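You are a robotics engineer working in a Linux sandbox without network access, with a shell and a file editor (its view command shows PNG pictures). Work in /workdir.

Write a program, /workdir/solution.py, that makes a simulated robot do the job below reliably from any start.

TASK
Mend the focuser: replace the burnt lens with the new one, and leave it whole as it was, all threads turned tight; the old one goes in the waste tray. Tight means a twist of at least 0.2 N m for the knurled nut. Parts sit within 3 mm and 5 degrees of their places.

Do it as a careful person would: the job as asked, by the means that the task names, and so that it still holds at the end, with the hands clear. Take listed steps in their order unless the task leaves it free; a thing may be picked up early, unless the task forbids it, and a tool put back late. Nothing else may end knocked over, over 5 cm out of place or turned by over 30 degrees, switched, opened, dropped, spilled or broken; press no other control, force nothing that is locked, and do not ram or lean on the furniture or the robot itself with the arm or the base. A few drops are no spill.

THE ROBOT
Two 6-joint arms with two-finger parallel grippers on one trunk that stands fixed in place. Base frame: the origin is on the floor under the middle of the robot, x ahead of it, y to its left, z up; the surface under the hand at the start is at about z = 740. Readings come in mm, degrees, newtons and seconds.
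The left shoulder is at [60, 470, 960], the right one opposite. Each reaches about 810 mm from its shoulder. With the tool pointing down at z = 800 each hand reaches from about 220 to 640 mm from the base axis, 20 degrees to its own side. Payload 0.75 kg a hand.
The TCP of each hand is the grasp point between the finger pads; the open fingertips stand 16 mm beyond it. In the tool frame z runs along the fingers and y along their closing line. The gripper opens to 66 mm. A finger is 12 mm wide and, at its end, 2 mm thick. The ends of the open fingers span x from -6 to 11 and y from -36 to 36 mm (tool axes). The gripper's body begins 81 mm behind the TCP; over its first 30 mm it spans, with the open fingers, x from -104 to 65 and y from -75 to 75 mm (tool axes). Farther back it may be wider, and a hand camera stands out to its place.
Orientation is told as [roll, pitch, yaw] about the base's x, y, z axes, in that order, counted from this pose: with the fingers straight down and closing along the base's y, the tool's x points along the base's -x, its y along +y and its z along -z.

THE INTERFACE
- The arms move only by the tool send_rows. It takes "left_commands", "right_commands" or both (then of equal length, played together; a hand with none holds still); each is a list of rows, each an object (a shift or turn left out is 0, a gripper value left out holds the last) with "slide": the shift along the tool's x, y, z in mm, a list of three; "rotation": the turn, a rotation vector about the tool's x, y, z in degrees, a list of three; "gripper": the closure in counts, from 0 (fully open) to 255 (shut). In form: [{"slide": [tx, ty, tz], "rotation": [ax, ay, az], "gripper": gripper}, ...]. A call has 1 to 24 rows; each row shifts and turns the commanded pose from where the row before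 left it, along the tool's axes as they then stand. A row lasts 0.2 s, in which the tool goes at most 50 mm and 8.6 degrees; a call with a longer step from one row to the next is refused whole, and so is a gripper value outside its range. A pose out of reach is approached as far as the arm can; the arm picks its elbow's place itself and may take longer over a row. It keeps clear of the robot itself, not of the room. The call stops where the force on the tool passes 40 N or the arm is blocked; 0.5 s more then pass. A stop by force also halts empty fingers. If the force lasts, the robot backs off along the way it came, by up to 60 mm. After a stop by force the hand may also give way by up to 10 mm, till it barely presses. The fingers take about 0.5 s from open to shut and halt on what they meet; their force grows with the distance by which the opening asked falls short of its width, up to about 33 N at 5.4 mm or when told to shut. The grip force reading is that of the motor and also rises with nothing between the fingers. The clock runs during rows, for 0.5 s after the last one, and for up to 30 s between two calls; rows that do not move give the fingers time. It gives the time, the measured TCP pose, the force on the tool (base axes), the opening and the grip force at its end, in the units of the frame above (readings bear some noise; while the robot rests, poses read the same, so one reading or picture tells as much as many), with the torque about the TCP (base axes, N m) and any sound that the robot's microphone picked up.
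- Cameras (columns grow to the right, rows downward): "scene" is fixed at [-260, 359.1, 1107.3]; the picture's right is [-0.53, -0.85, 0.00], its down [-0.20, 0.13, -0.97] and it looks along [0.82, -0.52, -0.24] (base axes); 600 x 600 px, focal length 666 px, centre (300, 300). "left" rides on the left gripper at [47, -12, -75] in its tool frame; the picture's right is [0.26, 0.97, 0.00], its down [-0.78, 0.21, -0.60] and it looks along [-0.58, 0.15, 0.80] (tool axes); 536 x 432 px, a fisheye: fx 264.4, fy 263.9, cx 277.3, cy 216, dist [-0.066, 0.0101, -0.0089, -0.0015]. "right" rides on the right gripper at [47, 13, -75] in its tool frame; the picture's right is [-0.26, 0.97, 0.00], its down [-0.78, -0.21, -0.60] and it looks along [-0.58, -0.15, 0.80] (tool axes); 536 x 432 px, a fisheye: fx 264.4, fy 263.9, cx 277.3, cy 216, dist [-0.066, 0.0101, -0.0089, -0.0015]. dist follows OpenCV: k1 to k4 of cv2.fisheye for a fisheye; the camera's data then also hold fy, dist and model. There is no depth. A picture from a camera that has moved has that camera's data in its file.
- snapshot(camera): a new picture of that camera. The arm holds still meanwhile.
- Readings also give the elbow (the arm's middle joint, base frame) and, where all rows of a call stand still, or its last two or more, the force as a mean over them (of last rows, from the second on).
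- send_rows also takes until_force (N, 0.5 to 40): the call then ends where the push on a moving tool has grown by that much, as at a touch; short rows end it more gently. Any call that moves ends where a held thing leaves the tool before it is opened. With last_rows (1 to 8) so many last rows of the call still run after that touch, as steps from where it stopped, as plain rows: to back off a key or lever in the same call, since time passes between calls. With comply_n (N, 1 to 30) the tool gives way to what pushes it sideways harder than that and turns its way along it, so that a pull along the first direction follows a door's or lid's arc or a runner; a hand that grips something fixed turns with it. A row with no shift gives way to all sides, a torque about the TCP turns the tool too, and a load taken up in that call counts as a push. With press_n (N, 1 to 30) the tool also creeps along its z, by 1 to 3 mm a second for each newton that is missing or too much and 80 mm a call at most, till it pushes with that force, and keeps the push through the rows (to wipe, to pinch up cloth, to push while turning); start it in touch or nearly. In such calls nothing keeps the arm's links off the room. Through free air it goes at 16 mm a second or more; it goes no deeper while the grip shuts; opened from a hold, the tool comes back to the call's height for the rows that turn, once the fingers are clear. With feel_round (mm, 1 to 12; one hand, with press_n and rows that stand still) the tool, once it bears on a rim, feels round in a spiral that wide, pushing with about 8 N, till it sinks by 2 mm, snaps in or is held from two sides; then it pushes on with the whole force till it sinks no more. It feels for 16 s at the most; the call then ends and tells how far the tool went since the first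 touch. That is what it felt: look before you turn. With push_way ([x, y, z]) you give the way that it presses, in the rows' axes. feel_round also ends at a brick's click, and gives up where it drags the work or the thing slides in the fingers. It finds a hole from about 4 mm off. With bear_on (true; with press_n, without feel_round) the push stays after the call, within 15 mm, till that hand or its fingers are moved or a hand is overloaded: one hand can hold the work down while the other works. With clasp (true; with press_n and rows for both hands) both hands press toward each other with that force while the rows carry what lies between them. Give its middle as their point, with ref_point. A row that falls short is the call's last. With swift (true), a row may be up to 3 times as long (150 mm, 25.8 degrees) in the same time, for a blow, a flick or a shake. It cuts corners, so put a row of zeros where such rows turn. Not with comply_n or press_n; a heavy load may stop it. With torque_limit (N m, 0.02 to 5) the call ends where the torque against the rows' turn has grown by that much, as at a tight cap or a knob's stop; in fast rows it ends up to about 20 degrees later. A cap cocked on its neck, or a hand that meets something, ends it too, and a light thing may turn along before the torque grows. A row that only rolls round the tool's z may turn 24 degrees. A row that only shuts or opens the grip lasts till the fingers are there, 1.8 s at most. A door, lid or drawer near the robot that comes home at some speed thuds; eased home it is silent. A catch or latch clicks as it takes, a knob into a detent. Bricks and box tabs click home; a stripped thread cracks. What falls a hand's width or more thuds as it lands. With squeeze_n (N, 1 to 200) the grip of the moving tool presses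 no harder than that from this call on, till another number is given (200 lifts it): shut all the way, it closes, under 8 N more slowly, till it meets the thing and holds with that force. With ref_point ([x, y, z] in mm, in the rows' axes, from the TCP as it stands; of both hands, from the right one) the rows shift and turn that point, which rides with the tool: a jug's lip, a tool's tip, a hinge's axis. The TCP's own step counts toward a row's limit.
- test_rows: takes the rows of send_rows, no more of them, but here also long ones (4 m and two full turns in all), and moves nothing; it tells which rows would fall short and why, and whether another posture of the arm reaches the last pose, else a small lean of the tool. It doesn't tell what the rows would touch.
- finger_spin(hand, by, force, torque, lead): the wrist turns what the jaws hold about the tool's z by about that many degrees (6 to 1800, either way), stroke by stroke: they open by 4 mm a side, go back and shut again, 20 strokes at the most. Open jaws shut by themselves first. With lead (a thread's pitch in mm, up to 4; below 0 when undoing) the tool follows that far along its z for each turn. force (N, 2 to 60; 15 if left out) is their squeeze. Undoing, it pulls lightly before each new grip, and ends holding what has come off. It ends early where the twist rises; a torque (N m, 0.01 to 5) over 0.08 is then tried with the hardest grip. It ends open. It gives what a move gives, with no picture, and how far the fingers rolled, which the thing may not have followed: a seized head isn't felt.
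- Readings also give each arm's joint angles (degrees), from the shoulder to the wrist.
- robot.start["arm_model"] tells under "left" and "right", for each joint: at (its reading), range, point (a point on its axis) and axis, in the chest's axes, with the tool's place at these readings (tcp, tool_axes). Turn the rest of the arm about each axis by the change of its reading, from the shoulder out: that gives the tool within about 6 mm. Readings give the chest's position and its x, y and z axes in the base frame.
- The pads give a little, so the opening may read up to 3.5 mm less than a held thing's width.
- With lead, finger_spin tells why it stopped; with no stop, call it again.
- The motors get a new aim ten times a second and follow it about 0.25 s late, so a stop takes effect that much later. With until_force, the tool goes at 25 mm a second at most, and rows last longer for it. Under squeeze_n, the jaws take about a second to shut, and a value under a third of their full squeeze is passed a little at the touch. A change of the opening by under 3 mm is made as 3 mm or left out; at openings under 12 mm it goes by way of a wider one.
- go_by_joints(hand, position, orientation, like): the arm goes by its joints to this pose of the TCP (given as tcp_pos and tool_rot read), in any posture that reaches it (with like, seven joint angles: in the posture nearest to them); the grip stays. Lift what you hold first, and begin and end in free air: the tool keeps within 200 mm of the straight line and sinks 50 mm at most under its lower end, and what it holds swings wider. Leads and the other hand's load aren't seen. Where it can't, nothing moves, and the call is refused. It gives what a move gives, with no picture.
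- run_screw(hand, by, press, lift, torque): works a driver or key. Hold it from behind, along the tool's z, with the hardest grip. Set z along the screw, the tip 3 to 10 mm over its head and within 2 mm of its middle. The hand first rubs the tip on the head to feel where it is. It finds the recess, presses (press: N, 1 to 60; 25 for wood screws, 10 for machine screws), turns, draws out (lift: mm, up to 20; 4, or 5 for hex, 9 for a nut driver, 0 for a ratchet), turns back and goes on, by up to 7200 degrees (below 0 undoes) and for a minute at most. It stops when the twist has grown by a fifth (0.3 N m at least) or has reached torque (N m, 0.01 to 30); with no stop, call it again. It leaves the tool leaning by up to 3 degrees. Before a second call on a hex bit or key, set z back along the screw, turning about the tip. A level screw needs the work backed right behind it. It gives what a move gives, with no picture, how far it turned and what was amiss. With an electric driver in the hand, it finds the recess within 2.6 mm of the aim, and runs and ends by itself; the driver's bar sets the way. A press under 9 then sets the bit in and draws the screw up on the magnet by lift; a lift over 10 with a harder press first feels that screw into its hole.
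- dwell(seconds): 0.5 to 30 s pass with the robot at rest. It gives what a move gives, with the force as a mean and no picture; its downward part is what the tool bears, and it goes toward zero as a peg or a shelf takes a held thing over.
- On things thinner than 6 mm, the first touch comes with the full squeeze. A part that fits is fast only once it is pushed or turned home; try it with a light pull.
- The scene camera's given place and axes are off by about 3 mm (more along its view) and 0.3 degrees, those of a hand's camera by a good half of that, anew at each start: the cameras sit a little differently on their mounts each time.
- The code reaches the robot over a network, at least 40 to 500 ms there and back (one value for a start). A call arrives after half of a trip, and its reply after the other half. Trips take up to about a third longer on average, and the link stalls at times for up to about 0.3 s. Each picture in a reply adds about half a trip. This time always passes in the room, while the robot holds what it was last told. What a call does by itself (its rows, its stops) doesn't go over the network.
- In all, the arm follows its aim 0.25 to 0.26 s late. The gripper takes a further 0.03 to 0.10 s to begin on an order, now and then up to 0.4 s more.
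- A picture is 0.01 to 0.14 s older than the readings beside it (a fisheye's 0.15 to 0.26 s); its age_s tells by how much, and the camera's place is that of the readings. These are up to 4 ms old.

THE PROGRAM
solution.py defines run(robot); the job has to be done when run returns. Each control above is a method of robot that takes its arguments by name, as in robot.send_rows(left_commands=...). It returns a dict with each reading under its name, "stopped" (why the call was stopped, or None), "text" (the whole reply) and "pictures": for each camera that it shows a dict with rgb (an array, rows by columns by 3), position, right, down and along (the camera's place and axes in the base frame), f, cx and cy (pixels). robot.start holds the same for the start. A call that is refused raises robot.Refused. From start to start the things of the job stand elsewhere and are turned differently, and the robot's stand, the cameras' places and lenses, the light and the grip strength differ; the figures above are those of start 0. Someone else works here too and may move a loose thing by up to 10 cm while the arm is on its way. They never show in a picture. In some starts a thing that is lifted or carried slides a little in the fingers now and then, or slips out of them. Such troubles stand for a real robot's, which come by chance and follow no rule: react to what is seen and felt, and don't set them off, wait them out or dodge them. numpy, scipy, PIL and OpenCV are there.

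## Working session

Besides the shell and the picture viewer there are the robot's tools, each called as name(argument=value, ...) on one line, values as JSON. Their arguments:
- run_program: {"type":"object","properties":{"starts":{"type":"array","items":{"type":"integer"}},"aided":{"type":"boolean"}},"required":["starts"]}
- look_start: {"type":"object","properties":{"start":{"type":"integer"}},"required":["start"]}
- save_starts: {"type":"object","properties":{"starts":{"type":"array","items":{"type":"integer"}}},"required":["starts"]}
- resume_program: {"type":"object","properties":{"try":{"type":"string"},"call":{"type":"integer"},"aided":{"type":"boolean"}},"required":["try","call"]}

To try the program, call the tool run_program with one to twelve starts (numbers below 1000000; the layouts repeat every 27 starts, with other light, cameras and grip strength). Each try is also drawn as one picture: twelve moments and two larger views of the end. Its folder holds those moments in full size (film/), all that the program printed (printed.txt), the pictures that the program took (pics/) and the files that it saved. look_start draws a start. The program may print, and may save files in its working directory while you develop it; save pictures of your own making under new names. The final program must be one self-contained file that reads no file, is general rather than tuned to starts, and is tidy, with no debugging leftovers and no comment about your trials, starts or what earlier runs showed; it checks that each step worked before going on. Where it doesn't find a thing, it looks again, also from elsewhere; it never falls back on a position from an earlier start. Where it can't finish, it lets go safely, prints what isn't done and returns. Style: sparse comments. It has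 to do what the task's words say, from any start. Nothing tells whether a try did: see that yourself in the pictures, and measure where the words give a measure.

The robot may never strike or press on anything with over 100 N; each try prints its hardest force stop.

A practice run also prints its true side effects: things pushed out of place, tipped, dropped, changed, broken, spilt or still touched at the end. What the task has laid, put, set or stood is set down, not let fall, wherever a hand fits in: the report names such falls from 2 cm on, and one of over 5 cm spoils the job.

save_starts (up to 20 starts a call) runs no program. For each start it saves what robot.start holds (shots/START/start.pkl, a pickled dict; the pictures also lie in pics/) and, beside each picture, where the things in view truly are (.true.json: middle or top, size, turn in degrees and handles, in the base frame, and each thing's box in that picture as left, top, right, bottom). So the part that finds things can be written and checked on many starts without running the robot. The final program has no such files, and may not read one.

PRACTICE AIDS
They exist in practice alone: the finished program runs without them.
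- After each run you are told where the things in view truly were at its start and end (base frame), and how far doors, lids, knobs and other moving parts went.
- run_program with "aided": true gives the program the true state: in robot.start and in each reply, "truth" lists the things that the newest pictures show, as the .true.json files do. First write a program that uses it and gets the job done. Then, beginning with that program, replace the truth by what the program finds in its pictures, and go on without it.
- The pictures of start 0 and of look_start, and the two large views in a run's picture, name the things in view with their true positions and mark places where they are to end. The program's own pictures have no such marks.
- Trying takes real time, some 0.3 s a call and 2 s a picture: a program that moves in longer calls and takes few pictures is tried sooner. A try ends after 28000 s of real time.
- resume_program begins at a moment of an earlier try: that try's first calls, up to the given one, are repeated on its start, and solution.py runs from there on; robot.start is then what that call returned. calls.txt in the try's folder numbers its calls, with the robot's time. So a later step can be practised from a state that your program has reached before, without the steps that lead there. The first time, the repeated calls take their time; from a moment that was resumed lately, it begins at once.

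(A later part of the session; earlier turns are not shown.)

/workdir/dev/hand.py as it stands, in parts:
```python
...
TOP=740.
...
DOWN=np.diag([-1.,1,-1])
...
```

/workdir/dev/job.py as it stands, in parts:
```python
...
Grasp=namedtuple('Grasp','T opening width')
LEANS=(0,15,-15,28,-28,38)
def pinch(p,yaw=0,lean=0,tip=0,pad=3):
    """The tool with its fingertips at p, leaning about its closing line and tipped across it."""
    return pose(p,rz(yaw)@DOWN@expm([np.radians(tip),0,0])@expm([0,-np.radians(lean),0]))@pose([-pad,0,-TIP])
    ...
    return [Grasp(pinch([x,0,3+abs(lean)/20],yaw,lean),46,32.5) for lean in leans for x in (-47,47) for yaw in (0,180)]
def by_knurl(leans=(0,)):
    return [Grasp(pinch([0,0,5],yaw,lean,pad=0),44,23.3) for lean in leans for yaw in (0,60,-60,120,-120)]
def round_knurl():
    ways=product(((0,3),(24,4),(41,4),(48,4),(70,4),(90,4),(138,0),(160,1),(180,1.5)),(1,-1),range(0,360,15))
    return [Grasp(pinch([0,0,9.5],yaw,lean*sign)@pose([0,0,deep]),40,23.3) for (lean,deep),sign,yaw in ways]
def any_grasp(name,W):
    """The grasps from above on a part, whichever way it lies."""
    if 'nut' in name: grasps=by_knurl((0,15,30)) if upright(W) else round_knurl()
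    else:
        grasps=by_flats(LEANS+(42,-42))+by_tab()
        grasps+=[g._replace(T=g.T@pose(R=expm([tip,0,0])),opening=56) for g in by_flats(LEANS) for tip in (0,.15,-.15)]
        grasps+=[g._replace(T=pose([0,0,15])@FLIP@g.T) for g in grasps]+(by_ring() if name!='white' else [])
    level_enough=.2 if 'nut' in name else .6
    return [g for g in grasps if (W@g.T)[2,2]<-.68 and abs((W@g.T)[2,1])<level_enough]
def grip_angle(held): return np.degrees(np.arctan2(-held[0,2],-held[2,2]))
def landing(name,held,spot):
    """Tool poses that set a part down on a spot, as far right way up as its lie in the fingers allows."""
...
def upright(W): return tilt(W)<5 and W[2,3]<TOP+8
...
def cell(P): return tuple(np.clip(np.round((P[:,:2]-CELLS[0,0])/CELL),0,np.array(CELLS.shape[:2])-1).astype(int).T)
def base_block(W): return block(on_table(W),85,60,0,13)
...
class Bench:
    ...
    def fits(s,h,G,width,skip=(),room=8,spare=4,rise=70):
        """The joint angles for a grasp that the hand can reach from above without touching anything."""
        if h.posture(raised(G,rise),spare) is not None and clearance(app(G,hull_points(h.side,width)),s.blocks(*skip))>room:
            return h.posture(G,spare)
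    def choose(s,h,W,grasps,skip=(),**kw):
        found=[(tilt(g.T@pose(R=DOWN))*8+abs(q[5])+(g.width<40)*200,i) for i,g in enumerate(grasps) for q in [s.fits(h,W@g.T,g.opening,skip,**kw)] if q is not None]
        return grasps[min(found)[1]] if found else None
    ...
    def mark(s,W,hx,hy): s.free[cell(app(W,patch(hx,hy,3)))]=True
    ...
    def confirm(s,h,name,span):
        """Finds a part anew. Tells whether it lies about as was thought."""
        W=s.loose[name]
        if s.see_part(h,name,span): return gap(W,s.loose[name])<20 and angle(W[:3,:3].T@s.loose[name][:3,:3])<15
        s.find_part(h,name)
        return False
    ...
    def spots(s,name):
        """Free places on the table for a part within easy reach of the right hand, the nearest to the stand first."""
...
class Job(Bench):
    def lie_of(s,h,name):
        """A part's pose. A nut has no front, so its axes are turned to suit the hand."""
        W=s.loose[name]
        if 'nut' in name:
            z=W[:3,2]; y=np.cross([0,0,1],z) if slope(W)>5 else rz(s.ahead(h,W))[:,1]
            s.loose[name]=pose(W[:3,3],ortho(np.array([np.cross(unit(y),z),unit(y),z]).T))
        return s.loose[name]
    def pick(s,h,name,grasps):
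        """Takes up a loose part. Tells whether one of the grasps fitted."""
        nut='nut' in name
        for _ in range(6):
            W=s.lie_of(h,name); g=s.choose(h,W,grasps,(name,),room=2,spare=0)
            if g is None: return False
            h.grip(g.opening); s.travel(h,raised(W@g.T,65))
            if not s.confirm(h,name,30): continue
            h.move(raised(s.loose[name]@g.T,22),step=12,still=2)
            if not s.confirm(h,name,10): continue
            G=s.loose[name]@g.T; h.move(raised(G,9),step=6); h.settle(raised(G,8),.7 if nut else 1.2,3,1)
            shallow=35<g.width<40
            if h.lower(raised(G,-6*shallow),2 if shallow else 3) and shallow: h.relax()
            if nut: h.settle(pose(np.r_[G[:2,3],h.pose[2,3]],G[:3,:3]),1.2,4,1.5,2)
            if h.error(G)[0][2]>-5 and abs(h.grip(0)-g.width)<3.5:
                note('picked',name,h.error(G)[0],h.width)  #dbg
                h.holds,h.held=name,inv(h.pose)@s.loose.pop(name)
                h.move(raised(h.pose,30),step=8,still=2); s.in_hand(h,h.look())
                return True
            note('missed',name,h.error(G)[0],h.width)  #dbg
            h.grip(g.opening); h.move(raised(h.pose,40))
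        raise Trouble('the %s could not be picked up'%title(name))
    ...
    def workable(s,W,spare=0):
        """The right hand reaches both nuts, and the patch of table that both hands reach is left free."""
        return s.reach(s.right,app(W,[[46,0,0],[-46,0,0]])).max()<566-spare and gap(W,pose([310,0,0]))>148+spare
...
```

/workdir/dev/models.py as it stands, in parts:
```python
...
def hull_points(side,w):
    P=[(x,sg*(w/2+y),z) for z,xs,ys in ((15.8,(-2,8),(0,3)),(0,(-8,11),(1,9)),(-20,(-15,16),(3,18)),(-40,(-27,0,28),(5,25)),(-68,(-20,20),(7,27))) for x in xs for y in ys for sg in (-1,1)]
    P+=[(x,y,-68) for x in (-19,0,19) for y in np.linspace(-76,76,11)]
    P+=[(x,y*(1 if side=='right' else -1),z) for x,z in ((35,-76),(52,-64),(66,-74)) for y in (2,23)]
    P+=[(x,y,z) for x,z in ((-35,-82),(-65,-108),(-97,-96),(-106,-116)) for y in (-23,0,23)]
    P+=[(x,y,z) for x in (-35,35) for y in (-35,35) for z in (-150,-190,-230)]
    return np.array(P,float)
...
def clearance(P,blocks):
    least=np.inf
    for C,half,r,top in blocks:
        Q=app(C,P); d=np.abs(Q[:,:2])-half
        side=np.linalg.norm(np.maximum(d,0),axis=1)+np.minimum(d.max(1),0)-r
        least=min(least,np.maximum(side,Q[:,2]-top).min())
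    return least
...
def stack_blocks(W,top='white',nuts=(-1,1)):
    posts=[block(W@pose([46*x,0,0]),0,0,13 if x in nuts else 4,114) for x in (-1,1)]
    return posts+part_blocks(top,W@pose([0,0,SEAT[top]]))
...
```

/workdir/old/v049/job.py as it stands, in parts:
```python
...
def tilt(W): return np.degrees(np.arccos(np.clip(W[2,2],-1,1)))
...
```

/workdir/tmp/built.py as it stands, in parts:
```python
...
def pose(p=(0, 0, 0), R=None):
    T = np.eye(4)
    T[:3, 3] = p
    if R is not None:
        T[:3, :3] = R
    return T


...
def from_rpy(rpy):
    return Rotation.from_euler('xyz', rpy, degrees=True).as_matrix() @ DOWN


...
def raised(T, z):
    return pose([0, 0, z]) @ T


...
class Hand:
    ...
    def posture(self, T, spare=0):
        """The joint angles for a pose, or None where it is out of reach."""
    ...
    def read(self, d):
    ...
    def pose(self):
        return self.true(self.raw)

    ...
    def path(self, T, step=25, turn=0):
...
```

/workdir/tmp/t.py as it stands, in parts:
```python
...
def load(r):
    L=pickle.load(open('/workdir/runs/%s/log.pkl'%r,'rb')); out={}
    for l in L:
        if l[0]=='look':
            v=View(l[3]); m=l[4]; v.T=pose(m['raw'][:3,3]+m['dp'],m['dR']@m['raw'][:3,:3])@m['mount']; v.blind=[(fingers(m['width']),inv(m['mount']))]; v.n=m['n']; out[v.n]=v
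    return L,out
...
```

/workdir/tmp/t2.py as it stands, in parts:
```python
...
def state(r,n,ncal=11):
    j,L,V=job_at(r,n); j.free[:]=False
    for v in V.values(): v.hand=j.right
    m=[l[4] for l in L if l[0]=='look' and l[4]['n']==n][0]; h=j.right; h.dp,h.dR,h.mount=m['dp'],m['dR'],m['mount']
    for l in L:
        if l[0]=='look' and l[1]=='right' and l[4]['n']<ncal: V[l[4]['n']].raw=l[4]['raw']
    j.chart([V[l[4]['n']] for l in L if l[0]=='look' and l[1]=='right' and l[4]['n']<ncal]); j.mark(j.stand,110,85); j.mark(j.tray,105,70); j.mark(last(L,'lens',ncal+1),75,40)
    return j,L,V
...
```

```bash
cd /workdir; for n in 2 7 19; do echo "== $n"; awk '/CASE/{f=1} f' runs/054_start$n/notes.txt | cut -c1-200 | head -70; done
```

```text
== 2
168/33 CASE over
173/34     see nut 1 0.9 [ 337.98 -129.24  740.52] 52.3 tilt [-0.02  0.01] moved [ 7.59 -8.47  0.52]
173/34     like 0.86
175/35     see nut 1 0.89 [ 337.63 -127.34  739.41] 52.3 tilt [-0.04  0.04] moved [-0.34  1.9  -1.11]
175/35     like 0.81
175/35     rough 0.04 0.95 [([330.0, -122.0, 747.0], -170.0, 0), ([492.0, -155.0, 847.0], -51.0, 0)]
177/35     lower 5.8 [-0.17  0.01 -0.3 ] [-0.11  0.13 -0.07] [-1.6 -2.7  4.2]
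178/35     lower 2.8 [ 0.43 -0.09 -0.4 ] [ 0.05  0.24 -0.15] [-1.3 -2.1  4.2]
179/35     lower 0 [ 0.13 -0.69  0.04] [ 0.11  0.04 -0.12] [-2.4 -2.3  3.3]
180/35 picked nut 1 [ 0.03 -0.99  0.14] 23.8
182/36     see held 0.84 [ 337.57 -126.05  769.53] 52.6 tilt [-0.96 -0.08] moved [-0.32  0.93 -0.53]
192/37 hunt nut 1 
194/38 hunt nut 1 
196/39 on posts? nut 1 2.49 False
196/39     see hunt 0.57 [ 335.86 -120.05  760.63] -43.2 tilt [-42.85  38.02] moved [ 0.89 -0.09 -0.19]
196/39     see hunt 0.55 [ 335.94 -120.04  760.46] -42.9 tilt [-43.38  37.4 ] moved [ 0.08  0.01 -0.18]
196/39     see hunt 0.64 [ 336.26 -119.78  752.22] -118.8 tilt [-43.4   37.41] moved [-0.41 -0.22 -0.08]
196/39     see hunt 0.61 [ 336.09 -119.73  752.2 ] -83.9 tilt [-43.41  37.39] moved [-0.17  0.05 -0.02]
196/39     see hunt 0.38 [ 336.35 -119.57  752.25] -113.6 tilt [-43.39  37.42] moved [0.1  0.22 0.03]
196/39     see hunt 0.41 [ 336.03 -119.56  752.32] -96.0 tilt [-43.39  37.42] moved [-0.22  0.23  0.09]
196/39     see hunt 0.62 [ 334.27 -118.    760.99] -39.7 tilt [-47.49  31.53] moved [-0.7   1.96  0.17]
196/39     see hunt 0.45 [ 336.05 -118.24  761.88] -35.6 tilt [-46.42  29.55] moved [ 1.78 -0.24  0.89]
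196/39     see hunt 0.25 [ 337.37 -117.2   752.02] -123.2 tilt [-48.33  30.78] moved [-0.73 -0.25 -0.3 ]
196/39     see hunt 0.63 [ 336.75 -117.86  751.94] -120.9 tilt [-48.36  30.73] moved [-0.62 -0.66 -0.09]
196/39     see hunt 0.4 [ 336.7  -116.87  751.93] -127.2 tilt [-48.35  30.75] moved [-0.66  0.33 -0.1 ]
196/39     see hunt 0.42 [ 337.21 -117.38  751.97] -121.5 tilt [-48.33  30.78] moved [-0.16 -0.19 -0.05]
196/39     see hunt 0.61 [ 339.11 -125.7   760.39] 135.5 tilt [-41.04  39.68] moved [ 4.15 -5.74 -0.43]
196/39     see hunt 0.66 [ 339.15 -125.71  760.27] 135.5 tilt [-41.19  39.48] moved [ 0.04 -0.   -0.11]
196/39     see hunt 0.6 [ 340.39 -123.61  752.18] 57.8 tilt [-41.36  39.65] moved [ 0.08 -0.07 -0.13]
196/39     see hunt 0.47 [ 340.26 -123.57  752.16] 42.2 tilt [-41.38  39.63] moved [-0.13  0.05 -0.02]
196/39     see hunt 0.29 [ 340.42 -123.65  752.16] 63.7 tilt [-41.36  39.65] moved [ 0.03 -0.04 -0.01]
196/39     see hunt 0.57 [ 340.46 -123.66  752.15] 91.7 tilt [-41.37  39.64] moved [ 0.07 -0.05 -0.03]
196/39     see hunt 0.6 [ 322.88 -113.41  760.54] 0.1 tilt [57.27  0.42] moved [ 1.57  0.9  -0.28]
196/39     see hunt 0.59 [ 322.87 -113.32  760.16] 0.2 tilt [57.24  1.56] moved [-0.    0.08 -0.39]
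196/39     see hunt 0.6 [ 323.22 -112.89  752.23] -82.0 tilt [57.27  1.56] moved [-0.01 -0.19 -0.07]
196/39     see hunt 0.59 [ 323.17 -112.92  752.21] -62.9 tilt [57.27  1.55] moved [-0.05 -0.03 -0.02]
196/39     see hunt 0.34 [ 323.1  -112.8   752.18] -65.2 tilt [57.28  1.54] moved [-0.12  0.08 -0.04]
196/39     see hunt 0.5 [ 323.15 -113.05  752.15] -56.5 tilt [57.28  1.52] moved [-0.07 -0.16 -0.07]
196/39     see hunt 0.52 [ 319.19 -114.3   760.69] -3.7 tilt [56.57 -7.13] moved [-2.12  0.   -0.13]
196/39     see hunt 0.61 [ 319.55 -112.88  760.58] -4.9 tilt [56.07 -8.81] moved [ 0.36  1.42 -0.11]
196/39     see hunt 0.36 [ 319.43 -112.83  760.58] -4.9 tilt [56.07 -8.82] moved [-0.12  0.05 -0.01]
196/39     see hunt 0.59 [ 319.46 -112.86  760.55] -4.9 tilt [56.06 -8.84] moved [-0.09  0.02 -0.04]
196/39     see hunt 0.37 [ 319.21 -113.22  760.47] -4.9 tilt [56.06 -8.88] moved [-0.34 -0.34 -0.11]
196/39     see hunt 0.59 [ 322.29 -117.23  760.44] -0.5 tilt [57.21 -0.94] moved [ 0.98 -2.93 -0.38]
196/39     see hunt 0.59 [ 322.65 -117.55  760.45] -0.3 tilt [57.1   1.04] moved [ 0.36 -0.32  0.01]
196/39     see hunt 0.56 [ 323.31 -114.64  752.41] -84.4 tilt [57.29  1.04] moved [-0.09  0.48  0.1 ]
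196/39     see hunt 0.53 [ 323.35 -114.27  752.46] -90.9 tilt [57.29  1.05] moved [0.03 0.37 0.05]
196/39     see hunt 0.26 [ 323.2  -114.63  752.37] -82.0 tilt [57.29  1.06] moved [-0.11  0.01 -0.04]
196/39     see hunt 0.59 [ 323.22 -114.63  752.39] -61.7 tilt [57.29  1.05] moved [-0.1   0.01 -0.01]
196/39     see hunt 0.42 [ 326.76 -108.25  761.3 ] 136.4 tilt [ 42.54 -38.37] moved [3.11 0.4  0.48]
196/39     see hunt 0.51 [ 326.72 -108.33  761.56] 136.1 tilt [ 43.86 -36.86] moved [-0.04 -0.08  0.25]
196/39     see hunt 0.46 [ 326.74 -108.32  761.57] 136.2 tilt [ 43.87 -36.85] moved [0.02 0.01 0.01]
196/39     see hunt 0.25 [ 326.64 -108.27  761.54] 136.2 tilt [ 43.86 -36.86] moved [-0.08  0.07 -0.02]
196/39     see hunt 0.29 [ 326.55 -108.51  761.49] 136.1 tilt [ 43.85 -36.87] moved [-0.17 -0.18 -0.07]
196/39     see hunt 0.52 [ 322.29 -109.62  760.45] -39.7 tilt [ 47.02 -32.67] moved [-1.36 -0.97 -0.37]
196/39     see hunt 0.43 [ 322.11 -109.9   760.14] -39.7 tilt [ 48.86 -29.84] moved [-0.18 -0.27 -0.3 ]
196/39     see hunt 0.59 [ 323.44 -108.71  752.34] -117.3 tilt [ 48.9  -29.87] moved [ 0.02 -0.08  0.03]
196/39     see hunt 0.27 [ 323.19 -109.17  752.3 ] -119.3 tilt [ 48.89 -29.87] moved [-0.25 -0.46 -0.04]
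196/39     see hunt 0.59 [ 323.45 -108.74  752.34] -102.4 tilt [ 48.9  -29.86] moved [ 0.01 -0.03  0.  ]
196/39     see hunt 0.54 [ 323.15 -108.65  752.34] -117.1 tilt [ 48.91 -29.85] moved [-0.29  0.06  0.  ]
196/39     see hunt 0.4 [ 330.   -115.29  761.01] 134.3 tilt [ 39.57 -41.17] moved [ 6.35 -6.64  0.19]
196/39     see hunt 0.4 [ 329.75 -115.24  761.33] 134.1 tilt [ 39.24 -41.25] moved [-0.24  0.04  0.32]
196/39     see hunt 0.39 [ 330.68 -112.83  752.07] -145.7 tilt [ 39.49 -41.51] moved [-0.12 -0.35 -0.24]
196/39     see hunt 0.31 [ 330.62 -112.84  752.05] -135.9 tilt [ 39.48 -41.52] moved [-0.06 -0.01 -0.01]
196/39     see hunt 0.18 [ 330.69 -112.86  752.07] -156.2 tilt [ 39.49 -41.51] moved [ 0.02 -0.03  0.  ]
196/39     see hunt 0.44 [ 330.73 -112.98  752.02] -172.7 tilt [ 39.49 -41.51] moved [ 0.05 -0.15 -0.04]
196/39     see hunt 0.56 [ 337.11 -112.8   760.85] 1.0 tilt [-57.24   2.43] moved [-0.2   1.51  0.03]
196/39     see hunt 0.56 [ 337.13 -112.66  760.85] -1.2 tilt [-57.24   2.38] moved [0.03 0.14 0.  ]
196/39     see hunt 0.59 [ 337.64 -112.56  752.09] 63.0 tilt [-57.25   2.38] moved [-0.29 -0.61 -0.21]
196/39     see hunt 0.56 [ 337.48 -112.65  752.06] 71.9 tilt [-57.25   2.38] moved [-0.16 -0.09 -0.03]
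== 7
115/22 CASE side
121/23     see nut 1 0.93 [ 442.54 -324.45  737.59] 19.0 tilt [0.02 0.05] moved [-22.37   6.14  -2.42]
121/23     like 0.84
124/24     see nut 1 0.98 [ 442.17 -323.62  736.54] 20.8 tilt [0.03 0.02] moved [-0.37  0.83 -1.04]
124/24     like 0.81
126/25     see nut 1 0.88 [ 445.51 -321.87  735.83] 20.8 tilt [0.11 0.01] moved [ 3.34  1.75 -0.71]
126/25     like 0.72
126/25     rough 0.01 0.93 [([464.0, -333.0, 747.0], 173.0, 0), ([520.0, -241.0, 847.0], -39.0, 0)]
130/25     lower 5.1 [-0.06  0.4  -1.6 ] [0.16 0.19 0.08] [-8.3 -1.  18.4]
131/25     lower 2.1 [-0.46  0.8  -4.5 ] [0.12 0.14 0.21] [-15.4  -3.4  32.1]
131/25 missed nut 1 [-0.46  0.8  -6.58] 40.3
136/26     see nut 1 0.95 [ 442.36 -323.37  735.76] 21.0 tilt [0.03 0.02] moved [-3.14 -1.49 -0.07]
136/26     like 0.81
138/27     see nut 1 0.86 [ 445.46 -322.36  735.46] 21.0 tilt [ 0.09 -0.  ] moved [ 3.1  1.  -0.3]
138/27     like 0.72
138/27     rough 0.02 0.94 [([464.0, -333.0, 747.0], 173.0, 0), ([520.0, -241.0, 847.0], -39.0, 0)]
141/27     lower 4.3 [-0.99  0.88 -2.4 ] [-0.07 -0.14  0.32] [-9.8 -1.8 22.6]
142/27    ! ['stopped in row 2 (right hand): the force on the tool passed its limit at 41 N (the readings are from after the']
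142/27     lower 1.3 [-1.59  1.78 -6.  ] [-0.34 -0.13  0.7 ] [-4.3 -1.2 16.5]
144/27 missed nut 1 [-0.79  0.08 -7.15] 40.3
149/28     see nut 1 0.98 [ 442.4  -323.37  736.3 ] 21.0 tilt [ 0.03 -0.  ] moved [-3.06 -1.01  0.83]
149/28     like 0.8
151/29     see nut 1 0.84 [ 445.13 -322.43  736.05] 21.0 tilt [0.09 0.  ] moved [ 2.73  0.94 -0.24]
151/29     like 0.7
151/29     rough 0.02 0.93 [([464.0, -333.0, 747.0], 173.0, 0), ([520.0, -241.0, 847.0], -39.0, 0)]
156/29     lower 3.4 [-0.72  1.42 -2.  ] [ 0.13 -0.38  0.43] [-11.9  -3.9  21.6]
157/29    ! ['stopped in row 2 (right hand): the force on the tool passed its limit at 40 N (the readings are from after the']
157/29     lower 0.4 [-1.02  1.92 -5.2 ] [ 0.03 -0.36  0.77] [-3.7 -0.6 15.6]
158/29 missed nut 1 [ 0.08  0.42 -5.76] 40.3
163/30     see nut 1 1.0 [ 442.53 -323.43  735.97] 21.0 tilt [0.03 0.  ] moved [-2.6  -0.99 -0.09]
163/30     like 0.8
165/31     see nut 1 0.8 [ 445.37 -322.17  735.43] 21.0 tilt [0.1  0.01] moved [ 2.84  1.26 -0.54]
165/31     like 0.72
165/31     rough 0.02 0.94 [([464.0, -333.0, 747.0], 173.0, 0), ([520.0, -241.0, 847.0], -39.0, 0)]
167/31     lower 6.4 [ 0.11 -0.62 -0.7 ] [-0.01  0.08 -0.21] [-5.3  0.3 10.2]
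168/31     lower 3.4 [-0.39 -0.12 -3.7 ] [-0.17  0.07 -0.05] [-12.7  -3.4  26.5]
168/31 missed nut 1 [-0.39 -0.12 -7.09] 40.3
173/32     see nut 1 0.98 [ 442.79 -323.6   735.53] 21.0 tilt [0.04 0.  ] moved [-2.57 -1.43  0.1 ]
173/32     like 0.8
175/33     see nut 1 0.84 [ 446.03 -322.93  735.84] 21.0 tilt [ 0.09 -0.03] moved [3.24 0.67 0.31]
175/33     like 0.72
175/33     rough 0.02 0.93 [([464.0, -333.0, 747.0], 173.0, 0), ([520.0, -241.0, 847.0], -39.0, 0)]
179/33     lower 5.1 [-0.92  0.91 -1.2 ] [-0.17 -0.23  0.43] [-7.8 -4.1 12. ]
180/33     lower 2.1 [-1.32  1.01 -4.  ] [-0.01 -0.11  0.56] [-13.2  -4.2  29.1]
182/33 missed nut 1 [-0.82  0.41 -5.77] 40.3
187/33 CASE (70, 30)
192/34     see nut 1 0.98 [ 464.76 -330.78  739.52] 20.9 tilt [-0.1 -0. ] moved [18.73 -7.85  3.68]
192/34     like 0.85
195/35     see nut 1 1.0 [ 464.57 -331.24  740.45] 19.0 tilt [-0.05  0.  ] moved [-0.2  -0.46  0.93]
195/35     like 0.9
197/36     see nut 1 0.98 [ 464.72 -331.01  740.55] 19.0 tilt [ 0.03 -0.02] moved [0.16 0.23 0.11]
197/36     like 0.91
197/36     rough 0.05 0.92 [([464.0, -333.0, 747.0], 173.0, 0), ([520.0, -241.0, 847.0], -39.0, 0)]
205/36     lower 5.0 [ 1.72 -0.01  0.8 ] [ 0.15 -0.34 -0.08] [2.  0.9 2.4]
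206/36     lower 1.2 [ 1.22  0.09 -0.8 ] [ 0.15 -0.03  0.04] [0.3 0.  2.5]
207/36     lower 0 [2.62 0.69 1.39] [ 0.28 -0.41  0.02] [-1.4 -0.2  2.6]
209/36 picked nut 1 [-1.08  0.39  0.79] 23.4
211/37     see held 0.7 [ 467.05 -330.96  769.97] 19.0 tilt [-0.66 -0.07] moved [ 0.93 -0.54  0.12]
215/37    ! ['heard: thud']
224/39 hunt nut 1 
226/40 hunt nut 1 
228/41 on posts? nut 1 2.32 False
228/41     see hunt 0.92 [ 410.34 -187.77  756.75] 0.0 tilt [-2.42  0.95] moved [-0.16  0.72 -1.91]
228/41     see hunt 0.92 [ 410.45 -187.71  755.58] 0.0 tilt [-2.39  0.85] moved [ 0.1   0.05 -1.17]
228/41     see hunt 0.93 [ 410.16 -187.43  753.06] 0.0 tilt [-0.01  0.  ] moved [-0.52  0.24  0.01]
228/41     see hunt 0.93 [ 410.16 -187.44  753.08] 0.0 tilt [-0.06 -0.  ] moved [ 0.   -0.    0.01]
228/41     see hunt 0.85 [ 410.77 -188.68  753.1 ] 0.0 tilt [ 0.03 -0.17] moved [ 0.61 -1.25  0.04]
228/41     see hunt 0.84 [ 411.29 -188.15  753.1 ] 0.0 tilt [ 0.12 -0.13] moved [ 1.13 -0.71  0.04]
228/41     see hunt 0.9 [ 411.91 -188.85  756.71] -0.1 tilt [-8.1  -1.12] moved [ 1.41 -0.37 -1.96]
228/41     see hunt 0.94 [ 412.8  -188.45  755.54] -0.2 tilt [-10.9   -2.55] moved [ 0.89  0.4  -1.17]
== 19
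226/38 CASE (25, 42)
229/39     see nut 1 0.98 [ 329.35 -120.26  739.16] 52.3 tilt [-0.02 -0.01] moved [-0.95  0.37 -0.84]
229/39     like 0.9
231/40     see nut 1 1.0 [ 329.72 -120.25  739.04] 52.3 tilt [-0.04 -0.02] moved [ 0.37  0.01 -0.12]
231/40     like 0.9
231/40     rough 0.07 0.92 [([333.0, -128.0, 747.0], 172.0, 0), ([474.0, -172.0, 847.0], -66.0, 0)]
236/40     lower 5.0 [-1.68 -0.75 -0.3 ] [ 0.1  -0.12  0.26] [-0.1  1.7  1.5]
237/40     lower 2.0 [-1.78 -0.95 -0.2 ] [ 0.1  -0.12  0.26] [ 0.5 -1.   2.7]
238/40     lower 0 [-1.38 -0.15 -1.03] [-0.06 -0.01 -0.14] [0.6 1.2 2. ]
240/40 picked nut 1 [-0.28 -0.35 -0.43] 23.5
242/41     see held 0.75 [ 330.95 -119.31  768.04] 52.3 tilt [0.65 0.88] moved [ 0.25 -0.08 -0.5 ]
246/41    ! ['heard: thud']
255/43 hunt nut 1 
257/44 hunt nut 1 
259/45 on posts? nut 1 2.39 False
259/45     see hunt 1.0 [ 402.9  -118.57  757.44] -0.0 tilt [-1.11 -1.48] moved [-0.34  0.07 -1.44]
259/45     see hunt 1.0 [ 403.05 -118.54  756.53] -0.0 tilt [-1.46 -1.62] moved [ 0.15  0.04 -0.91]
259/45     see hunt 1.0 [ 402.99 -118.78  753.06] -0.0 tilt [-0.02 -0.01] moved [-0.31 -0.35  0.01]
259/45     see hunt 1.0 [ 402.99 -118.78  753.07] -0.0 tilt [-0.08 -0.04] moved [0.   0.   0.01]
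259/45     see hunt 0.82 [ 403.59 -119.21  753.09] -0.0 tilt [ 0.05 -0.08] moved [ 0.6  -0.42  0.04]
259/45     see hunt 0.82 [ 402.81 -118.02  753.14] -0.0 tilt [-0.05  0.07] moved [-0.18  0.76  0.08]
259/45     see hunt 1.0 [ 405.21 -118.69  756.55] -0.3 tilt [-8.49 -3.5 ] moved [ 1.97 -0.05 -2.33]
259/45     see hunt 1.0 [ 405.64 -118.44  754.77] -0.3 tilt [-9.21 -4.06] moved [ 0.43  0.24 -1.78]
259/45     see hunt 0.89 [ 403.79 -119.26  752.99] 0.0 tilt [-0.03 -0.01] moved [-2.22 -0.98 -0.06]
259/45     see hunt 1.0 [ 403.07 -118.81  752.99] 0.0 tilt [-0.17  0.02] moved [-0.72  0.45 -0.  ]
259/45     see hunt 0.89 [ 403.74 -119.24  752.98] 0.0 tilt [-0.05 -0.02] moved [-0.05  0.02 -0.01]
259/45     see hunt 0.82 [ 402.96 -118.05  753.08] 0.0 tilt [-0.15  0.12] moved [-0.83  1.21  0.09]
259/45     see hunt 0.95 [ 404.08 -116.37  756.22] -0.5 tilt [-6.48 -8.93] moved [ 0.84  2.27 -2.66]
259/45     see hunt 0.97 [ 403.62 -116.84  754.33] -0.2 tilt [-4.26 -5.86] moved [-0.46 -0.46 -1.9 ]
259/45     see hunt 0.82 [ 402.84 -117.82  753.  ] -0.0 tilt [-0.01 -0.02] moved [-0.97 -1.31 -0.05]
259/45     see hunt 1.0 [ 402.98 -118.69  753.  ] -0.0 tilt [-0.06 -0.15] moved [ 0.14 -0.87  0.  ]
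259/45     see hunt 0.84 [ 403.56 -119.07  753.02] -0.0 tilt [ 0.07 -0.21] moved [ 0.71 -1.25  0.01]
259/45     see hunt 0.8 [ 402.81 -117.85  753.  ] -0.0 tilt [-0.03 -0.06] moved [-0.03 -0.03 -0.  ]
259/45     see hunt 0.79 [ 406.48 -115.23  760.36] -135.3 tilt [-17.62 -16.91] moved [-0.76 -0.59 -0.86]
259/45     see hunt 1.0 [ 404.78 -117.58  757.34] -135.6 tilt [-9.43 -6.13] moved [-1.7  -2.36 -3.02]
259/45     see hunt 1.0 [ 403.03 -118.75  753.04] -135.8 tilt [-0.03 -0.02] moved [-2.09 -1.32 -0.01]
259/45     see hunt 1.0 [ 403.01 -118.78  753.05] -135.8 tilt [-0.09 -0.05] moved [-0.02 -0.02  0.01]
259/45     see hunt 0.84 [ 403.6  -119.2   753.08] -135.8 tilt [ 0.03 -0.09] moved [ 0.57 -0.45  0.03]
259/45     see hunt 0.82 [ 402.83 -118.01  753.12] -135.8 tilt [-0.07  0.05] moved [-0.2   0.75  0.08]
259/45     see hunt 0.8 [ 408.36 -115.56  761.69] -135.7 tilt [-26.01 -18.49] moved [ 1.12 -0.92  0.46]
259/45     see hunt 0.91 [ 407.57 -116.73  758.52] -136.4 tilt [-20.8  -12.92] moved [-0.79 -1.16 -3.16]
259/45     see hunt 0.81 [ 407.3  -116.16  758.55] -136.4 tilt [-20.76 -12.81] moved [-0.27  0.57  0.02]
259/45     see hunt 0.87 [ 407.63 -116.68  758.52] -136.4 tilt [-20.81 -12.9 ] moved [ 0.07  0.05 -0.  ]
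259/45     see hunt 0.89 [ 406.96 -116.05  758.47] -136.4 tilt [-20.85 -12.87] moved [-0.61  0.67 -0.06]
259/45     see hunt 0.82 [ 407.72 -113.34  761.89] -134.9 tilt [-24.68 -26.  ] moved [0.48 1.3  0.67]
259/45     see hunt 0.87 [ 407.41 -113.56  761.32] -134.9 tilt [-23.29 -24.82] moved [-0.31 -0.22 -0.57]
259/45     see hunt 0.54 [ 407.21 -114.09  761.11] -134.9 tilt [-23.26 -24.84] moved [-0.2  -0.53 -0.21]
259/45     see hunt 0.78 [ 407.82 -113.88  761.38] -134.9 tilt [-23.23 -24.79] moved [ 0.41 -0.33  0.06]
259/45     see hunt 0.82 [ 407.42 -113.54  761.32] -134.9 tilt [-23.28 -24.82] moved [ 0.    0.02 -0.  ]
259/45     see hunt 0.82 [ 408.36 -119.42  761.52] 179.9 tilt [-25.94   1.77] moved [-0.54 -0.78  0.3 ]
259/45     see hunt 1.0 [ 405.33 -118.56  757.94] 179.9 tilt [-12.24  -1.43] moved [-3.03  0.86 -3.58]
259/45     see hunt 1.0 [ 403.04 -118.76  753.04] -179.9 tilt [-0.03 -0.01] moved [-2.69 -0.35 -0.01]
259/45     see hunt 1.0 [ 403.   -118.78  753.05] -179.9 tilt [-0.1  -0.04] moved [-0.04 -0.02  0.01]
259/45     see hunt 0.86 [ 403.6  -119.2   753.07] -179.9 tilt [ 0.03 -0.08] moved [ 0.56 -0.43  0.03]
259/45     see hunt 0.82 [ 402.84 -118.01  753.12] -179.9 tilt [-0.07  0.07] moved [-0.2   0.75  0.08]
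259/45     see hunt 0.8 [ 409.84 -118.58  761.54] -179.4 tilt [-31.82  -5.41] moved [0.94 0.06 0.31]
259/45     see hunt 0.89 [ 408.78 -118.33  758.75] -178.7 tilt [-25.91  -5.64] moved [-1.06  0.24 -2.78]
259/45     see hunt 0.78 [ 408.48 -117.77  758.72] -178.7 tilt [-25.87  -5.53] moved [-0.29  0.56 -0.03]
259/45     see hunt 0.89 [ 408.8  -118.35  758.73] -178.7 tilt [-25.9   -5.65] moved [ 0.02 -0.02 -0.02]
259/45     see hunt 0.8 [ 408.14 -117.69  758.64] -178.7 tilt [-25.95  -5.59] moved [-0.63  0.65 -0.12]
259/45     see hunt 0.75 [ 409.46 -117.08  760.93] -179.2 tilt [-33.53  -8.32] moved [ 0.57  1.56 -0.29]
259/45     see hunt 0.89 [ 408.27 -116.01  758.97] -177.7 tilt [-26.96 -12.24] moved [-1.19  1.07 -1.96]
259/45     see hunt 0.67 [ 408.31 -116.28  758.94] -177.7 tilt [-26.89 -12.24] moved [ 0.05 -0.26 -0.03]
259/45     see hunt 0.82 [ 408.98 -116.68  759.12] -177.7 tilt [-26.84 -12.32] moved [ 0.71 -0.67  0.15]
259/45     see hunt 0.87 [ 408.27 -115.96  758.96] -177.7 tilt [-26.92 -12.28] moved [ 0.01  0.06 -0.01]
259/45     see hunt 0.78 [ 402.99 -113.13  762.66] -90.4 tilt [ -2.72 -25.02] moved [-0.25 -0.14  1.44]
259/45     see hunt 1.0 [ 403.68 -116.99  758.68] -91.5 tilt [-4.81 -8.96] moved [ 0.68 -3.87 -3.98]
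259/45     see hunt 1.0 [ 403.03 -118.73  753.05] -91.9 tilt [-0.02 -0.02] moved [-1.07 -1.94 -0.  ]
259/45     see hunt 1.0 [ 403.01 -118.76  753.06] -91.9 tilt [-0.08 -0.05] moved [-0.02 -0.03  0.01]
259/45     see hunt 0.84 [ 403.61 -119.22  753.08] -91.9 tilt [ 0.04 -0.1 ] moved [ 0.57 -0.49  0.03]
```

```bash
cd /workdir; for d in runs/0[2-5]*; do if ! grep -q "let slip" $d/printed.txt 2>/dev/null; then grep -H "slipped" $d/printed.txt 2>/dev/null; fi; done | cut -c1-140; echo; for n in 2 10 7; do echo "== $n"; awk '/CASE/{f=1} f' runs/054_start$n/notes.txt | grep -vE "see hunt|on posts|like|lower" | cut -c1-170 | tail -22; done
```

```text
runs/021_start23/printed.txt:    if s.holds and s.width<8: raise Dropped('the %s slipped out of the fingers'%s.holds)
runs/021_start23/printed.txt:hand.Dropped: the white slipped out of the fingers
runs/033_start107/printed.txt:TROUBLE the burnt slipped out of the fingers
runs/051_start13/printed.txt:case (0, 10, 150, 60) not staged: the cover glass slipped out of the fingers
runs/051_start26/printed.txt:TROUBLE the nozzle plate slipped out of the fingers
runs/053_start10/printed.txt:Setback: the knurled nut slipped out of the fingers
runs/054_start18/printed.txt:Setback: the burnt lens slipped out of the fingers

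== 2
235/44    ! ["right hand out of reach, approached as far as the arm can: row 1 (row 1: the arm would meet the robot's body; "]
236/44    ! ["right hand out of reach, approached as far as the arm can: row 1 (row 1: the arm would meet the robot's body; "]
237/44    ! ["right hand out of reach, approached as far as the arm can: row 1 (row 1: the arm would meet the robot's body; "]
238/44    ! ["right hand out of reach, approached as far as the arm can: row 1 (row 1: the arm would meet the robot's body; "]
240/44 missed nut 1 [ 65.31 -28.78 -66.01] 40.0
242/44    ! ["right hand out of reach, approached as far as the arm can: row 1 (row 1: the arm would meet the robot's body; "]
244/44    ! ["right hand out of reach, approached as far as the arm can: row 1 (row 1: the arm would meet the robot's body; "]
247/45     see nut 1 0.76 [ 334.14 -130.73  748.28] -33.8 tilt [-47.68  30.79] moved [  2.26   4.25 -15.35]
249/46     see nut 1 0.0 [ 334.14 -130.73  748.28] -33.8 tilt [-47.68  30.79] moved [ 0. -0.  0.]
253/47 hunt nut 1 
254/47    ! ['right hand out of reach, approached as far as the arm can: row 9 (row 9: the arm is stretched; short by 9.0 mm']
255/48 hunt nut 1 
256/48    ! ['right hand out of reach, approached as far as the arm can: row 11 (row 11: joint 5 at its end (1 is at the sho']
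258/49 hunt nut 1 
260/50 hunt nut 1 
261/50    ! ['right hand out of reach, approached as far as the arm can: row 12 (row 12: the arm is stretched; short by 6.0 ']
262/51 hunt nut 1 
264/52 hunt nut 1 
267/53 hunt nut 1 
268/53    ! ["right hand out of reach, approached as far as the arm can: row 22 (row 22: the arm can't take that pose from t"]
269/53    ! ["right hand out of reach, approached as far as the arm can: row 1 (row 1: the arm can't take that pose from thi"]
270/54 hunt nut 1 
== 10
123/22 CASE (58, 8)
126/23     see nut 1 0.98 [ 422.21 -165.43  739.08] 40.2 tilt [-0.08 -0.02] moved [ 2.3   0.13 -0.92]
128/24     see nut 1 1.0 [ 420.59 -165.55  739.1 ] 40.2 tilt [-0.12 -0.07] moved [-1.62 -0.13  0.02]
128/24     rough 0.05 0.92 [([418.0, -167.0, 747.0], 91.0, 0), ([445.0, -289.0, 847.0], -153.0, 0)]
134/24 picked nut 1 [-1.11  0.35 -0.11] 23.2
136/25     see held 0.72 [ 421.27 -166.06  767.14] 40.1 tilt [0.64 0.08] moved [ 0.56 -1.14 -0.25]
140/25    ! ['heard: thud']
149/27 hunt nut 1 
151/28 hunt nut 1 
153/29 hunt nut 1 0.66 570,-226,747 t0 | 0.63 570,-232,761 t75 | 0.62 560,-238,788 t71 | 0.62 567,-231,760 t0 | 0.59 569,-232,757 t37
155/30 hunted nut 1 0.75 [ 570.28 -226.98  747.05] 0 0 [([570.0, -225.0, 754.0], 149.0, 131), ([445.0, -289.0, 847.0], -153.0, 0)]
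158/30 CASE (0, 90)
160/30 CASE (20, -40)
== 7
288/52 put nut 1 [-0.33 -0.49 -0.78] [-3.1 -2.1  8.9]
291/52 CASE (0, -45)
294/53     see nut 1 0.98 [ 465.17 -330.34  740.64] 19.1 tilt [-0.04  0.01] moved [-0.27 -0.93  0.63]
296/54     see nut 1 1.0 [ 465.08 -329.78  740.67] 19.1 tilt [-0.01 -0.03] moved [-0.1   0.57  0.03]
296/54     rough 0.05 0.93 [([465.0, -333.0, 747.0], 29.0, 0), ([520.0, -241.0, 847.0], -39.0, 0)]
301/54 picked nut 1 [ 0.08 -0.28 -0.5 ] 23.1
303/55     see held 0.85 [ 464.61 -328.37  767.71] 19.2 tilt [0.89 0.32] moved [0.46 0.37 0.05]
316/57 hunt nut 1 
318/58 hunt nut 1 
320/59 hunt nut 1 1.04 520,-180,760 t0 | 1.04 520,-181,760 t0 | 1.04 520,-178,760 t0 | 1.03 520,-178,760 t0 | 1.03 520,-178,760 t0
322/60 hunted nut 1 1.05 [ 520.11 -178.68  760.03] 0 91 [([518.0, -184.0, 760.0], 62.0, 0), ([520.0, -241.0, 847.0], -39.0, 0)]
322/60 TROUBLE the knurled nut cannot be gripped where it lies
327/61 hunt nut 1 
329/62 hunt nut 1 
331/63 hunt nut 1 1.03 520,-180,760 t0 | 1.03 520,-181,760 t0 | 1.03 520,-181,759 t0 | 1.02 520,-179,760 t0 | 1.02 520,-179,760 t0
333/64 hunted nut 1 1.05 [ 520.6  -181.27  760.03] 0 0 [([518.0, -184.0, 760.0], 62.0, 0), ([520.0, -241.0, 847.0], -39.0, 0)]
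333/64 TROUBLE the knurled nut cannot be gripped where it lies
338/65 hunt nut 1 
340/66 hunt nut 1 
342/67 hunt nut 1 1.03 519,-179,760 t0 | 1.02 519,-179,760 t0 | 0.98 520,-181,760 t0 | 0.97 518,-182,769 t1 | 0.96 516,-183,771 t20
344/68 hunted nut 1 1.05 [ 520.44 -181.32  760.07] 0 0 [([518.0, -184.0, 760.0], 62.0, 0), ([520.0, -241.0, 847.0], -39.0, 0)]
344/68 TROUBLE the knurled nut cannot be gripped where it lies
```

```bash
cd /workdir; for d in runs/*; do a=$(cat $d/printed.txt 2>/dev/null | grep -ciE "slipp|dropped"); b=$(grep -c "let slip" $d/printed.txt 2>/dev/null); c=$(grep -ciE "left the|leaves|slipp" $d/notes.txt 2>/dev/null); if [ "${a:-0}" -gt "${b:-0}" ]; then echo $d $a $b $(grep -iE "slipp|dropped" $d/printed.txt | grep -v "raise" | cut -c1-60 | head -4 | tr '\n' '|'); fi; done; cat runs/053_start10/printed.txt; grep -nE -B12 -A25 "TROUBLE" runs/053_start10/notes.txt | grep -vE "see hunt|on posts|like" | cut -c1-170 | head -40
```

```text
runs/021_start23 2 0 hand.Dropped: the white slipped out of the fingers|
runs/033_start107 1 0 TROUBLE the burnt slipped out of the fingers|
runs/051_start13 1 0 case (0, 10, 150, 60) not staged: the cover glass slipped ou|
runs/051_start26 1 0 TROUBLE the nozzle plate slipped out of the fingers|
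runs/052_start19 4 2 Setback: the knurled nut slipped out of the fingers|Setback: the nozzle plate slipped out of the fingers|Setback: the burnt lens slipped out of the fingers|Setback: the new lens slipped out of the fingers|
runs/053_start10 1 0 Setback: the knurled nut slipped out of the fingers|
runs/053_start13 4 3 Setback: the knurled nut slipped out of the fingers|Setback: the nozzle plate slipped out of the fingers|Setback: the nozzle plate slipped out of the fingers|Setback: the nozzle plate slipped out of the fingers|
runs/054_start18 1 0 Setback: the burnt lens slipped out of the fingers|
Setback: the knurled nut slipped out of the fingers
  fell 527,-248,847 y-153 t0 445,-289,854 y-125 t0
  reclaimed 241
The focuser is mended.
wall 05:50 1518
61-75/18   take [ 0.42 -0.05  0.79] 23.2 rise 3.4 0.68 [847.0, 851.0]
62-79/19     see stand 0.75 [ 488.58 -269.31  741.8 ] 26.7 tilt [-0.14  0.05] moved [-0.35 -0.4   0.  ]
63-79/19     see nut 0.71 [ 447.16 -289.93  846.21] 26.7 tilt [-0.14  0.05] moved [-0.08 -0.05 -0.05]
64-86/19   take [-0.25 -0.73 -0.21] 22.9 rise 4.5 0.71 [847.0, 852.0]
65-90/20     see stand 0.78 [ 488.3  -269.19  741.78] 26.9 tilt [-0.13 -0.01] moved [-0.28  0.11 -0.02]
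66-90/20     see nut 0.77 [ 446.9  -290.17  847.14] 26.9 tilt [-0.13 -0.01] moved [-0.15 -0.13 -0.13]
67-92/20   take [0.29 0.13 0.83] 23.6 rise 5.5 0.77 [847.0, 854.0]
68-96/21     see stand 0.73 [ 488.66 -269.02  741.9 ] 27.0 tilt [-0.17 -0.08] moved [0.36 0.17 0.12]
69-96/21     see nut 0.73 [ 447.27 -290.38  848.14] 27.0 tilt [-0.17 -0.08] moved [-0.07 -0.34 -0.16]
70-103/21   take [-0.25 -0.58 -1.08] 23.6 rise 6.4 0.73 [847.0, 855.0]
71-105/21 nut lift [ 0.2  0.4 15.2] [-1.   0.1 -4.2] 23.2
72-106/21    ! ['stopped in row 2 (right hand): the held thing left the tool; the commanded pose is now the measured one']
73:106/21 TROUBLE the knurled nut slipped out of the fingers
74-114/23 hunt nut -1 
75-116/24 hunt nut -1 
```

```bash
cd /workdir/tmp; cat > t6.py <<'E'
import sys,time;sys.path[:0]=['/workdir/dev']
from job import *
class R: start=pickle.load(open('/workdir/shots/0/start.pkl','rb'))
j=Job(R()); h=j.right
import glob
for run in sorted(glob.glob('/workdir/runs/05[1-4]*')):
    try: L=pickle.load(open(run+'/log.pkl','rb'))
    except Exception: continue
    k=0
    for l in L:
        if l[0]=='rows' and "robot's body" in l[2]['text'] and l[1]=='right':
            d=l[2]; T=pose(d['right_tcp_pos'],from_rpy(d['right_tool_rot'])); P=app(T,hull_points('right',d['right_width'])); k+=1
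            if k<3: print(run[-12:],I(T[:3,3]),'wrist',I(app(T,[0,0,-200])),'minx',I(P[P[:,0].argmin()]),I(d['right_joint angles']),I(d['right_elbow']))
E
python3 t6.py; cat > t7.py <<'E'
exec(open('t2.py').read().split("if __name__")[0])
from collections import Counter
j,L,V=state('054_start2',30,17); h=j.right; name='nut 1'; j.stand=pose([463,-119,740],rz(-51)); j.nuts={-1:0}; j.mark(j.stand,110,85)
j.loose={name:pose([333,-114,752.3],rz(30)@ry(90))@pose([0,0,-7])}; here=j.lie_of(h,name); hull=hull_points(h.side,60)
for g in any_grasp(name,here):
    a=grip_angle(inv(g.T)); G=landing(name,inv(g.T),np.eye(4))[0]
    print(round(a),'tool lean',round(tilt(here@g.T@pose(R=DOWN))),'low at pick',app(here@g.T,hull)[:,2].min().round(1)-740,'low at landing',app(G,hull)[:,2].min().round(1),j.fits(h,here@g.T,g.opening,(name,),room=2,spare=0) is not None)
g=j.choose(h,here,any_grasp(name,here),(name,),room=2,spare=0); C=Counter()
for spot in j.spots(name):
    for W in (spot,spot@pose(R=rz(180))):
        poses=landing(name,inv(g.T),W); hull=np.vstack([app(G,hull_points(h.side,66)) for G in poses])
        C[tuple(h.posture(G,3) is not None for G in poses[::7]),tuple(j.fits(h,G,60,(name,),7,3,45) is not None for G in poses[::7]),j.free[cell(hull[hull[:,2]<TOP+130])].mean()>.97]+=1
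print(C)
E
python3 t7.py | tail -30
```

```text
s/054_start2 [ 319 -108  828] wrist [201 -54 981] minx [145 -66 980] [ 71  33   0  98 -46  63 -56] [ 129 -267 1178]
s/054_start2 [ 319 -108  827] wrist [201 -54 980] minx [145 -66 980] [ 71  33   0  98 -46  63 -56] [ 129 -267 1178]
48 tool lean 42 low at pick 6.0 low at landing 4.0 False
-48 tool lean 42 low at pick 6.0 low at landing 4.0 False
70 tool lean 20 low at pick 6.899999999999977 low at landing 5.8 False
-70 tool lean 20 low at pick 6.899999999999977 low at landing 5.8 False
90 tool lean 0 low at pick 8.399999999999977 low at landing 5.9 True
-90 tool lean 0 low at pick 8.399999999999977 low at landing 5.9 True
Counter({((False,), (False,), np.True_): 751, ((False,), (False,), np.False_): 93})
```

```bash
cd /workdir/tmp; cat > t6.py <<'E'
import sys,time;sys.path[:0]=['/workdir/dev']
from job import *
import glob
out=[]
for run in sorted(glob.glob('/workdir/runs/05[2-4]*')):
    try: L=pickle.load(open(run+'/log.pkl','rb'))
    except Exception: continue
    best=(1e9,)
    for l in L:
        if l[0]=='rows' and 'out of reach' not in l[2]['text'] and l[1]=='right':
            d=l[2]; T=pose(d['right_tcp_pos'],from_rpy(d['right_tool_rot'])); w=app(T,[0,0,-200])
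            best=min(best,(round(np.hypot(*w[:2])),tuple(I(w).tolist()),run[-12:]))
    out.append(best)
print(sorted(out)[:8])
E
python3 t6.py
cat > t8.py <<'E'
import sys,time;sys.path[:0]=['/workdir/dev']
from job import *
class R: start=pickle.load(open('/workdir/shots/0/start.pkl','rb'))
j=Job(R()); h=j.right; rng=np.random.default_rng(0); j.tray=pose([510,280,740]); j.nuts={-1:0}; name='nut 1'
from collections import Counter; C=Counter(); t0=time.time()
def kn(leans,yaws): return [Grasp(pinch([0,0,5],yaw,lean,pad=0),44,23.3) for lean in leans for yaw in yaws]
sets=dict(now=by_knurl((0,15,30)),fine=kn((0,15,30),range(0,360,15)),more=kn((0,15,30,42),range(0,360,15)),both=kn((0,15,-15,30,-30,42,-42),range(0,360,15)))
sets['narrow']=[g._replace(opening=34) for g in sets['both']]
while time.time()-t0<90:
    j.stand=pose([rng.uniform(380,500),rng.uniform(-260,-100),740],rz(rng.uniform(0,360)))
    if not j.workable(j.stand): continue
    p=np.array([rng.uniform(-110,110),rng.uniform(-85,85),0]); j.loose={}
    P=app(j.stand,p)[None]; b=clearance(P,[base_block(j.stand)])
    if -6<b<12.5 or clearance(P+[0,0,20],stack_blocks(j.stand)[2:])<12.5: continue
    p[2]=13*(b<0); j.loose[name]=j.stand@pose(p); W=j.lie_of(h,name); C['all',b<0]+=1
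    for k,S in sets.items(): C[k,b<0]+=any(j.fits(h,W@g.T,g.opening,(name,),2,0) is not None for g in S)
print(sorted(C.items()))
E
python3 t8.py
```

```text
[(134, (131, -28, 1000), 's/054_start2'), (223, (222, -22, 1061), 's/054_start4'), (234, (224, -69, 990), '/052_start19'), (251, (177, -179, 923), 's/053_start7'), (272, (272, -11, 1057), 's/054_start6'), (286, (286, -5, 985), 's/054_start8'), (288, (286, -36, 1100), '/054_start12'), (297, (282, -95, 1252), '/052_start13')]
[(('all', np.False_), 341), (('all', np.True_), 301), (('both', np.False_), 330), (('both', np.True_), 278), (('fine', np.False_), 329), (('fine', np.True_), 269), (('more', np.False_), 329), (('more', np.True_), 269), (('narrow', np.False_), 332), (('narrow', np.True_), 276), (('now', np.False_), 289), (('now', np.True_), 185)]
```

```bash
cd /workdir; mkdir -p old/v054; cp dev/*.py old/v054/; python3 - <<'E'
p='dev/job.py'; t=open(p).read()
def sub(a,b):
    global t
    assert t.count(a)==1,(a,t.count(a)); t=t.replace(a,b)
sub("""def by_knurl(leans=(0,)):
    return [Grasp(pinch([0,0,5],yaw,lean,pad=0),44,23.3) for lean in leans for yaw in (0,60,-60,120,-120)]""",
"""def by_knurl(leans=(0,),yaws=(0,60,-60,120,-120)):
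    return [Grasp(pinch([0,0,5],yaw,lean,pad=0),44,23.3) for lean in leans for yaw in yaws]""")
sub("by_knurl((0,15,30)) if upright(W) else round_knurl()","by_knurl((0,15,30),range(0,360,15)) if tilt(W)<5 else round_knurl()")
sub("""        if h.posture(raised(G,rise),spare) is not None and clearance(""","""        if np.hypot(*app(G,[0,0,-200])[:2])<TRUNK: return None
        if h.posture(raised(G,rise),spare) is not None and clearance(""")
sub("LEANS=(0,15,-15,28,-28,38)\n","LEANS=(0,15,-15,28,-28,38)\nTRUNK=220\n")
sub("""            if not s.confirm(h,name,30): continue
""","""            if not s.confirm(h,name,30) or h.posture(s.loose[name]@g.T) is None: continue
""")
sub("""            if not s.confirm(h,name,10): continue
""","""            if not s.confirm(h,name,10) or h.posture(s.loose[name]@g.T) is None: continue
""")
sub("for W in (spot,spot@pose(R=rz(180))):\n                poses=landing","for W in (spot@pose(R=rz(side)) for side in range(0,360,45 if 'nut' in name else 180)):\n                poses=landing")
open(p,'w').write(t)
E
diff old/v054/job.py dev/job.py; cd tmp; sed -i 's/for W in (spot,spot@pose(R=rz(180))):/for W in (spot@pose(R=rz(k)) for k in range(0,360,45)):/' t7.py; python3 t7.py | tail -3; timeout 200 python3 t5.py 1
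```

```text
7a8
> TRUNK=220
17,18c18,19
< def by_knurl(leans=(0,)):
<     return [Grasp(pinch([0,0,5],yaw,lean,pad=0),44,23.3) for lean in leans for yaw in (0,60,-60,120,-120)]
---
> def by_knurl(leans=(0,),yaws=(0,60,-60,120,-120)):
>     return [Grasp(pinch([0,0,5],yaw,lean,pad=0),44,23.3) for lean in leans for yaw in yaws]
24c25
<     if 'nut' in name: grasps=by_knurl((0,15,30)) if upright(W) else round_knurl()
---
>     if 'nut' in name: grasps=by_knurl((0,15,30),range(0,360,15)) if tilt(W)<5 else round_knurl()
78a80
>         if np.hypot(*app(G,[0,0,-200])[:2])<TRUNK: return None
351c353
<             if not s.confirm(h,name,30): continue
---
>             if not s.confirm(h,name,30) or h.posture(s.loose[name]@g.T) is None: continue
353c355
<             if not s.confirm(h,name,10): continue
---
>             if not s.confirm(h,name,10) or h.posture(s.loose[name]@g.T) is None: continue
412c414
<             for W in (spot,spot@pose(R=rz(180))):
---
>             for W in (spot@pose(R=rz(side)) for side in range(0,360,45 if 'nut' in name else 180)):
90 tool lean 0 low at pick 8.399999999999977 low at landing 5.9 True
-90 tool lean 0 low at pick 8.399999999999977 low at landing 5.9 True
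Counter({((True,), (True,), np.True_): 1879, ((False,), (False,), np.True_): 1053, ((False,), (False,), np.False_): 150, ((True,), (False,), np.False_): 119, ((True,), (True,), np.False_): 108, ((True,), (False,), np.True_): 67})
down lens 2 [617   7 740] 734 [ 32  67  38  30  48 -53] None 38
Counter({'ok': 741, 'none': 381, 'down': 1})
```

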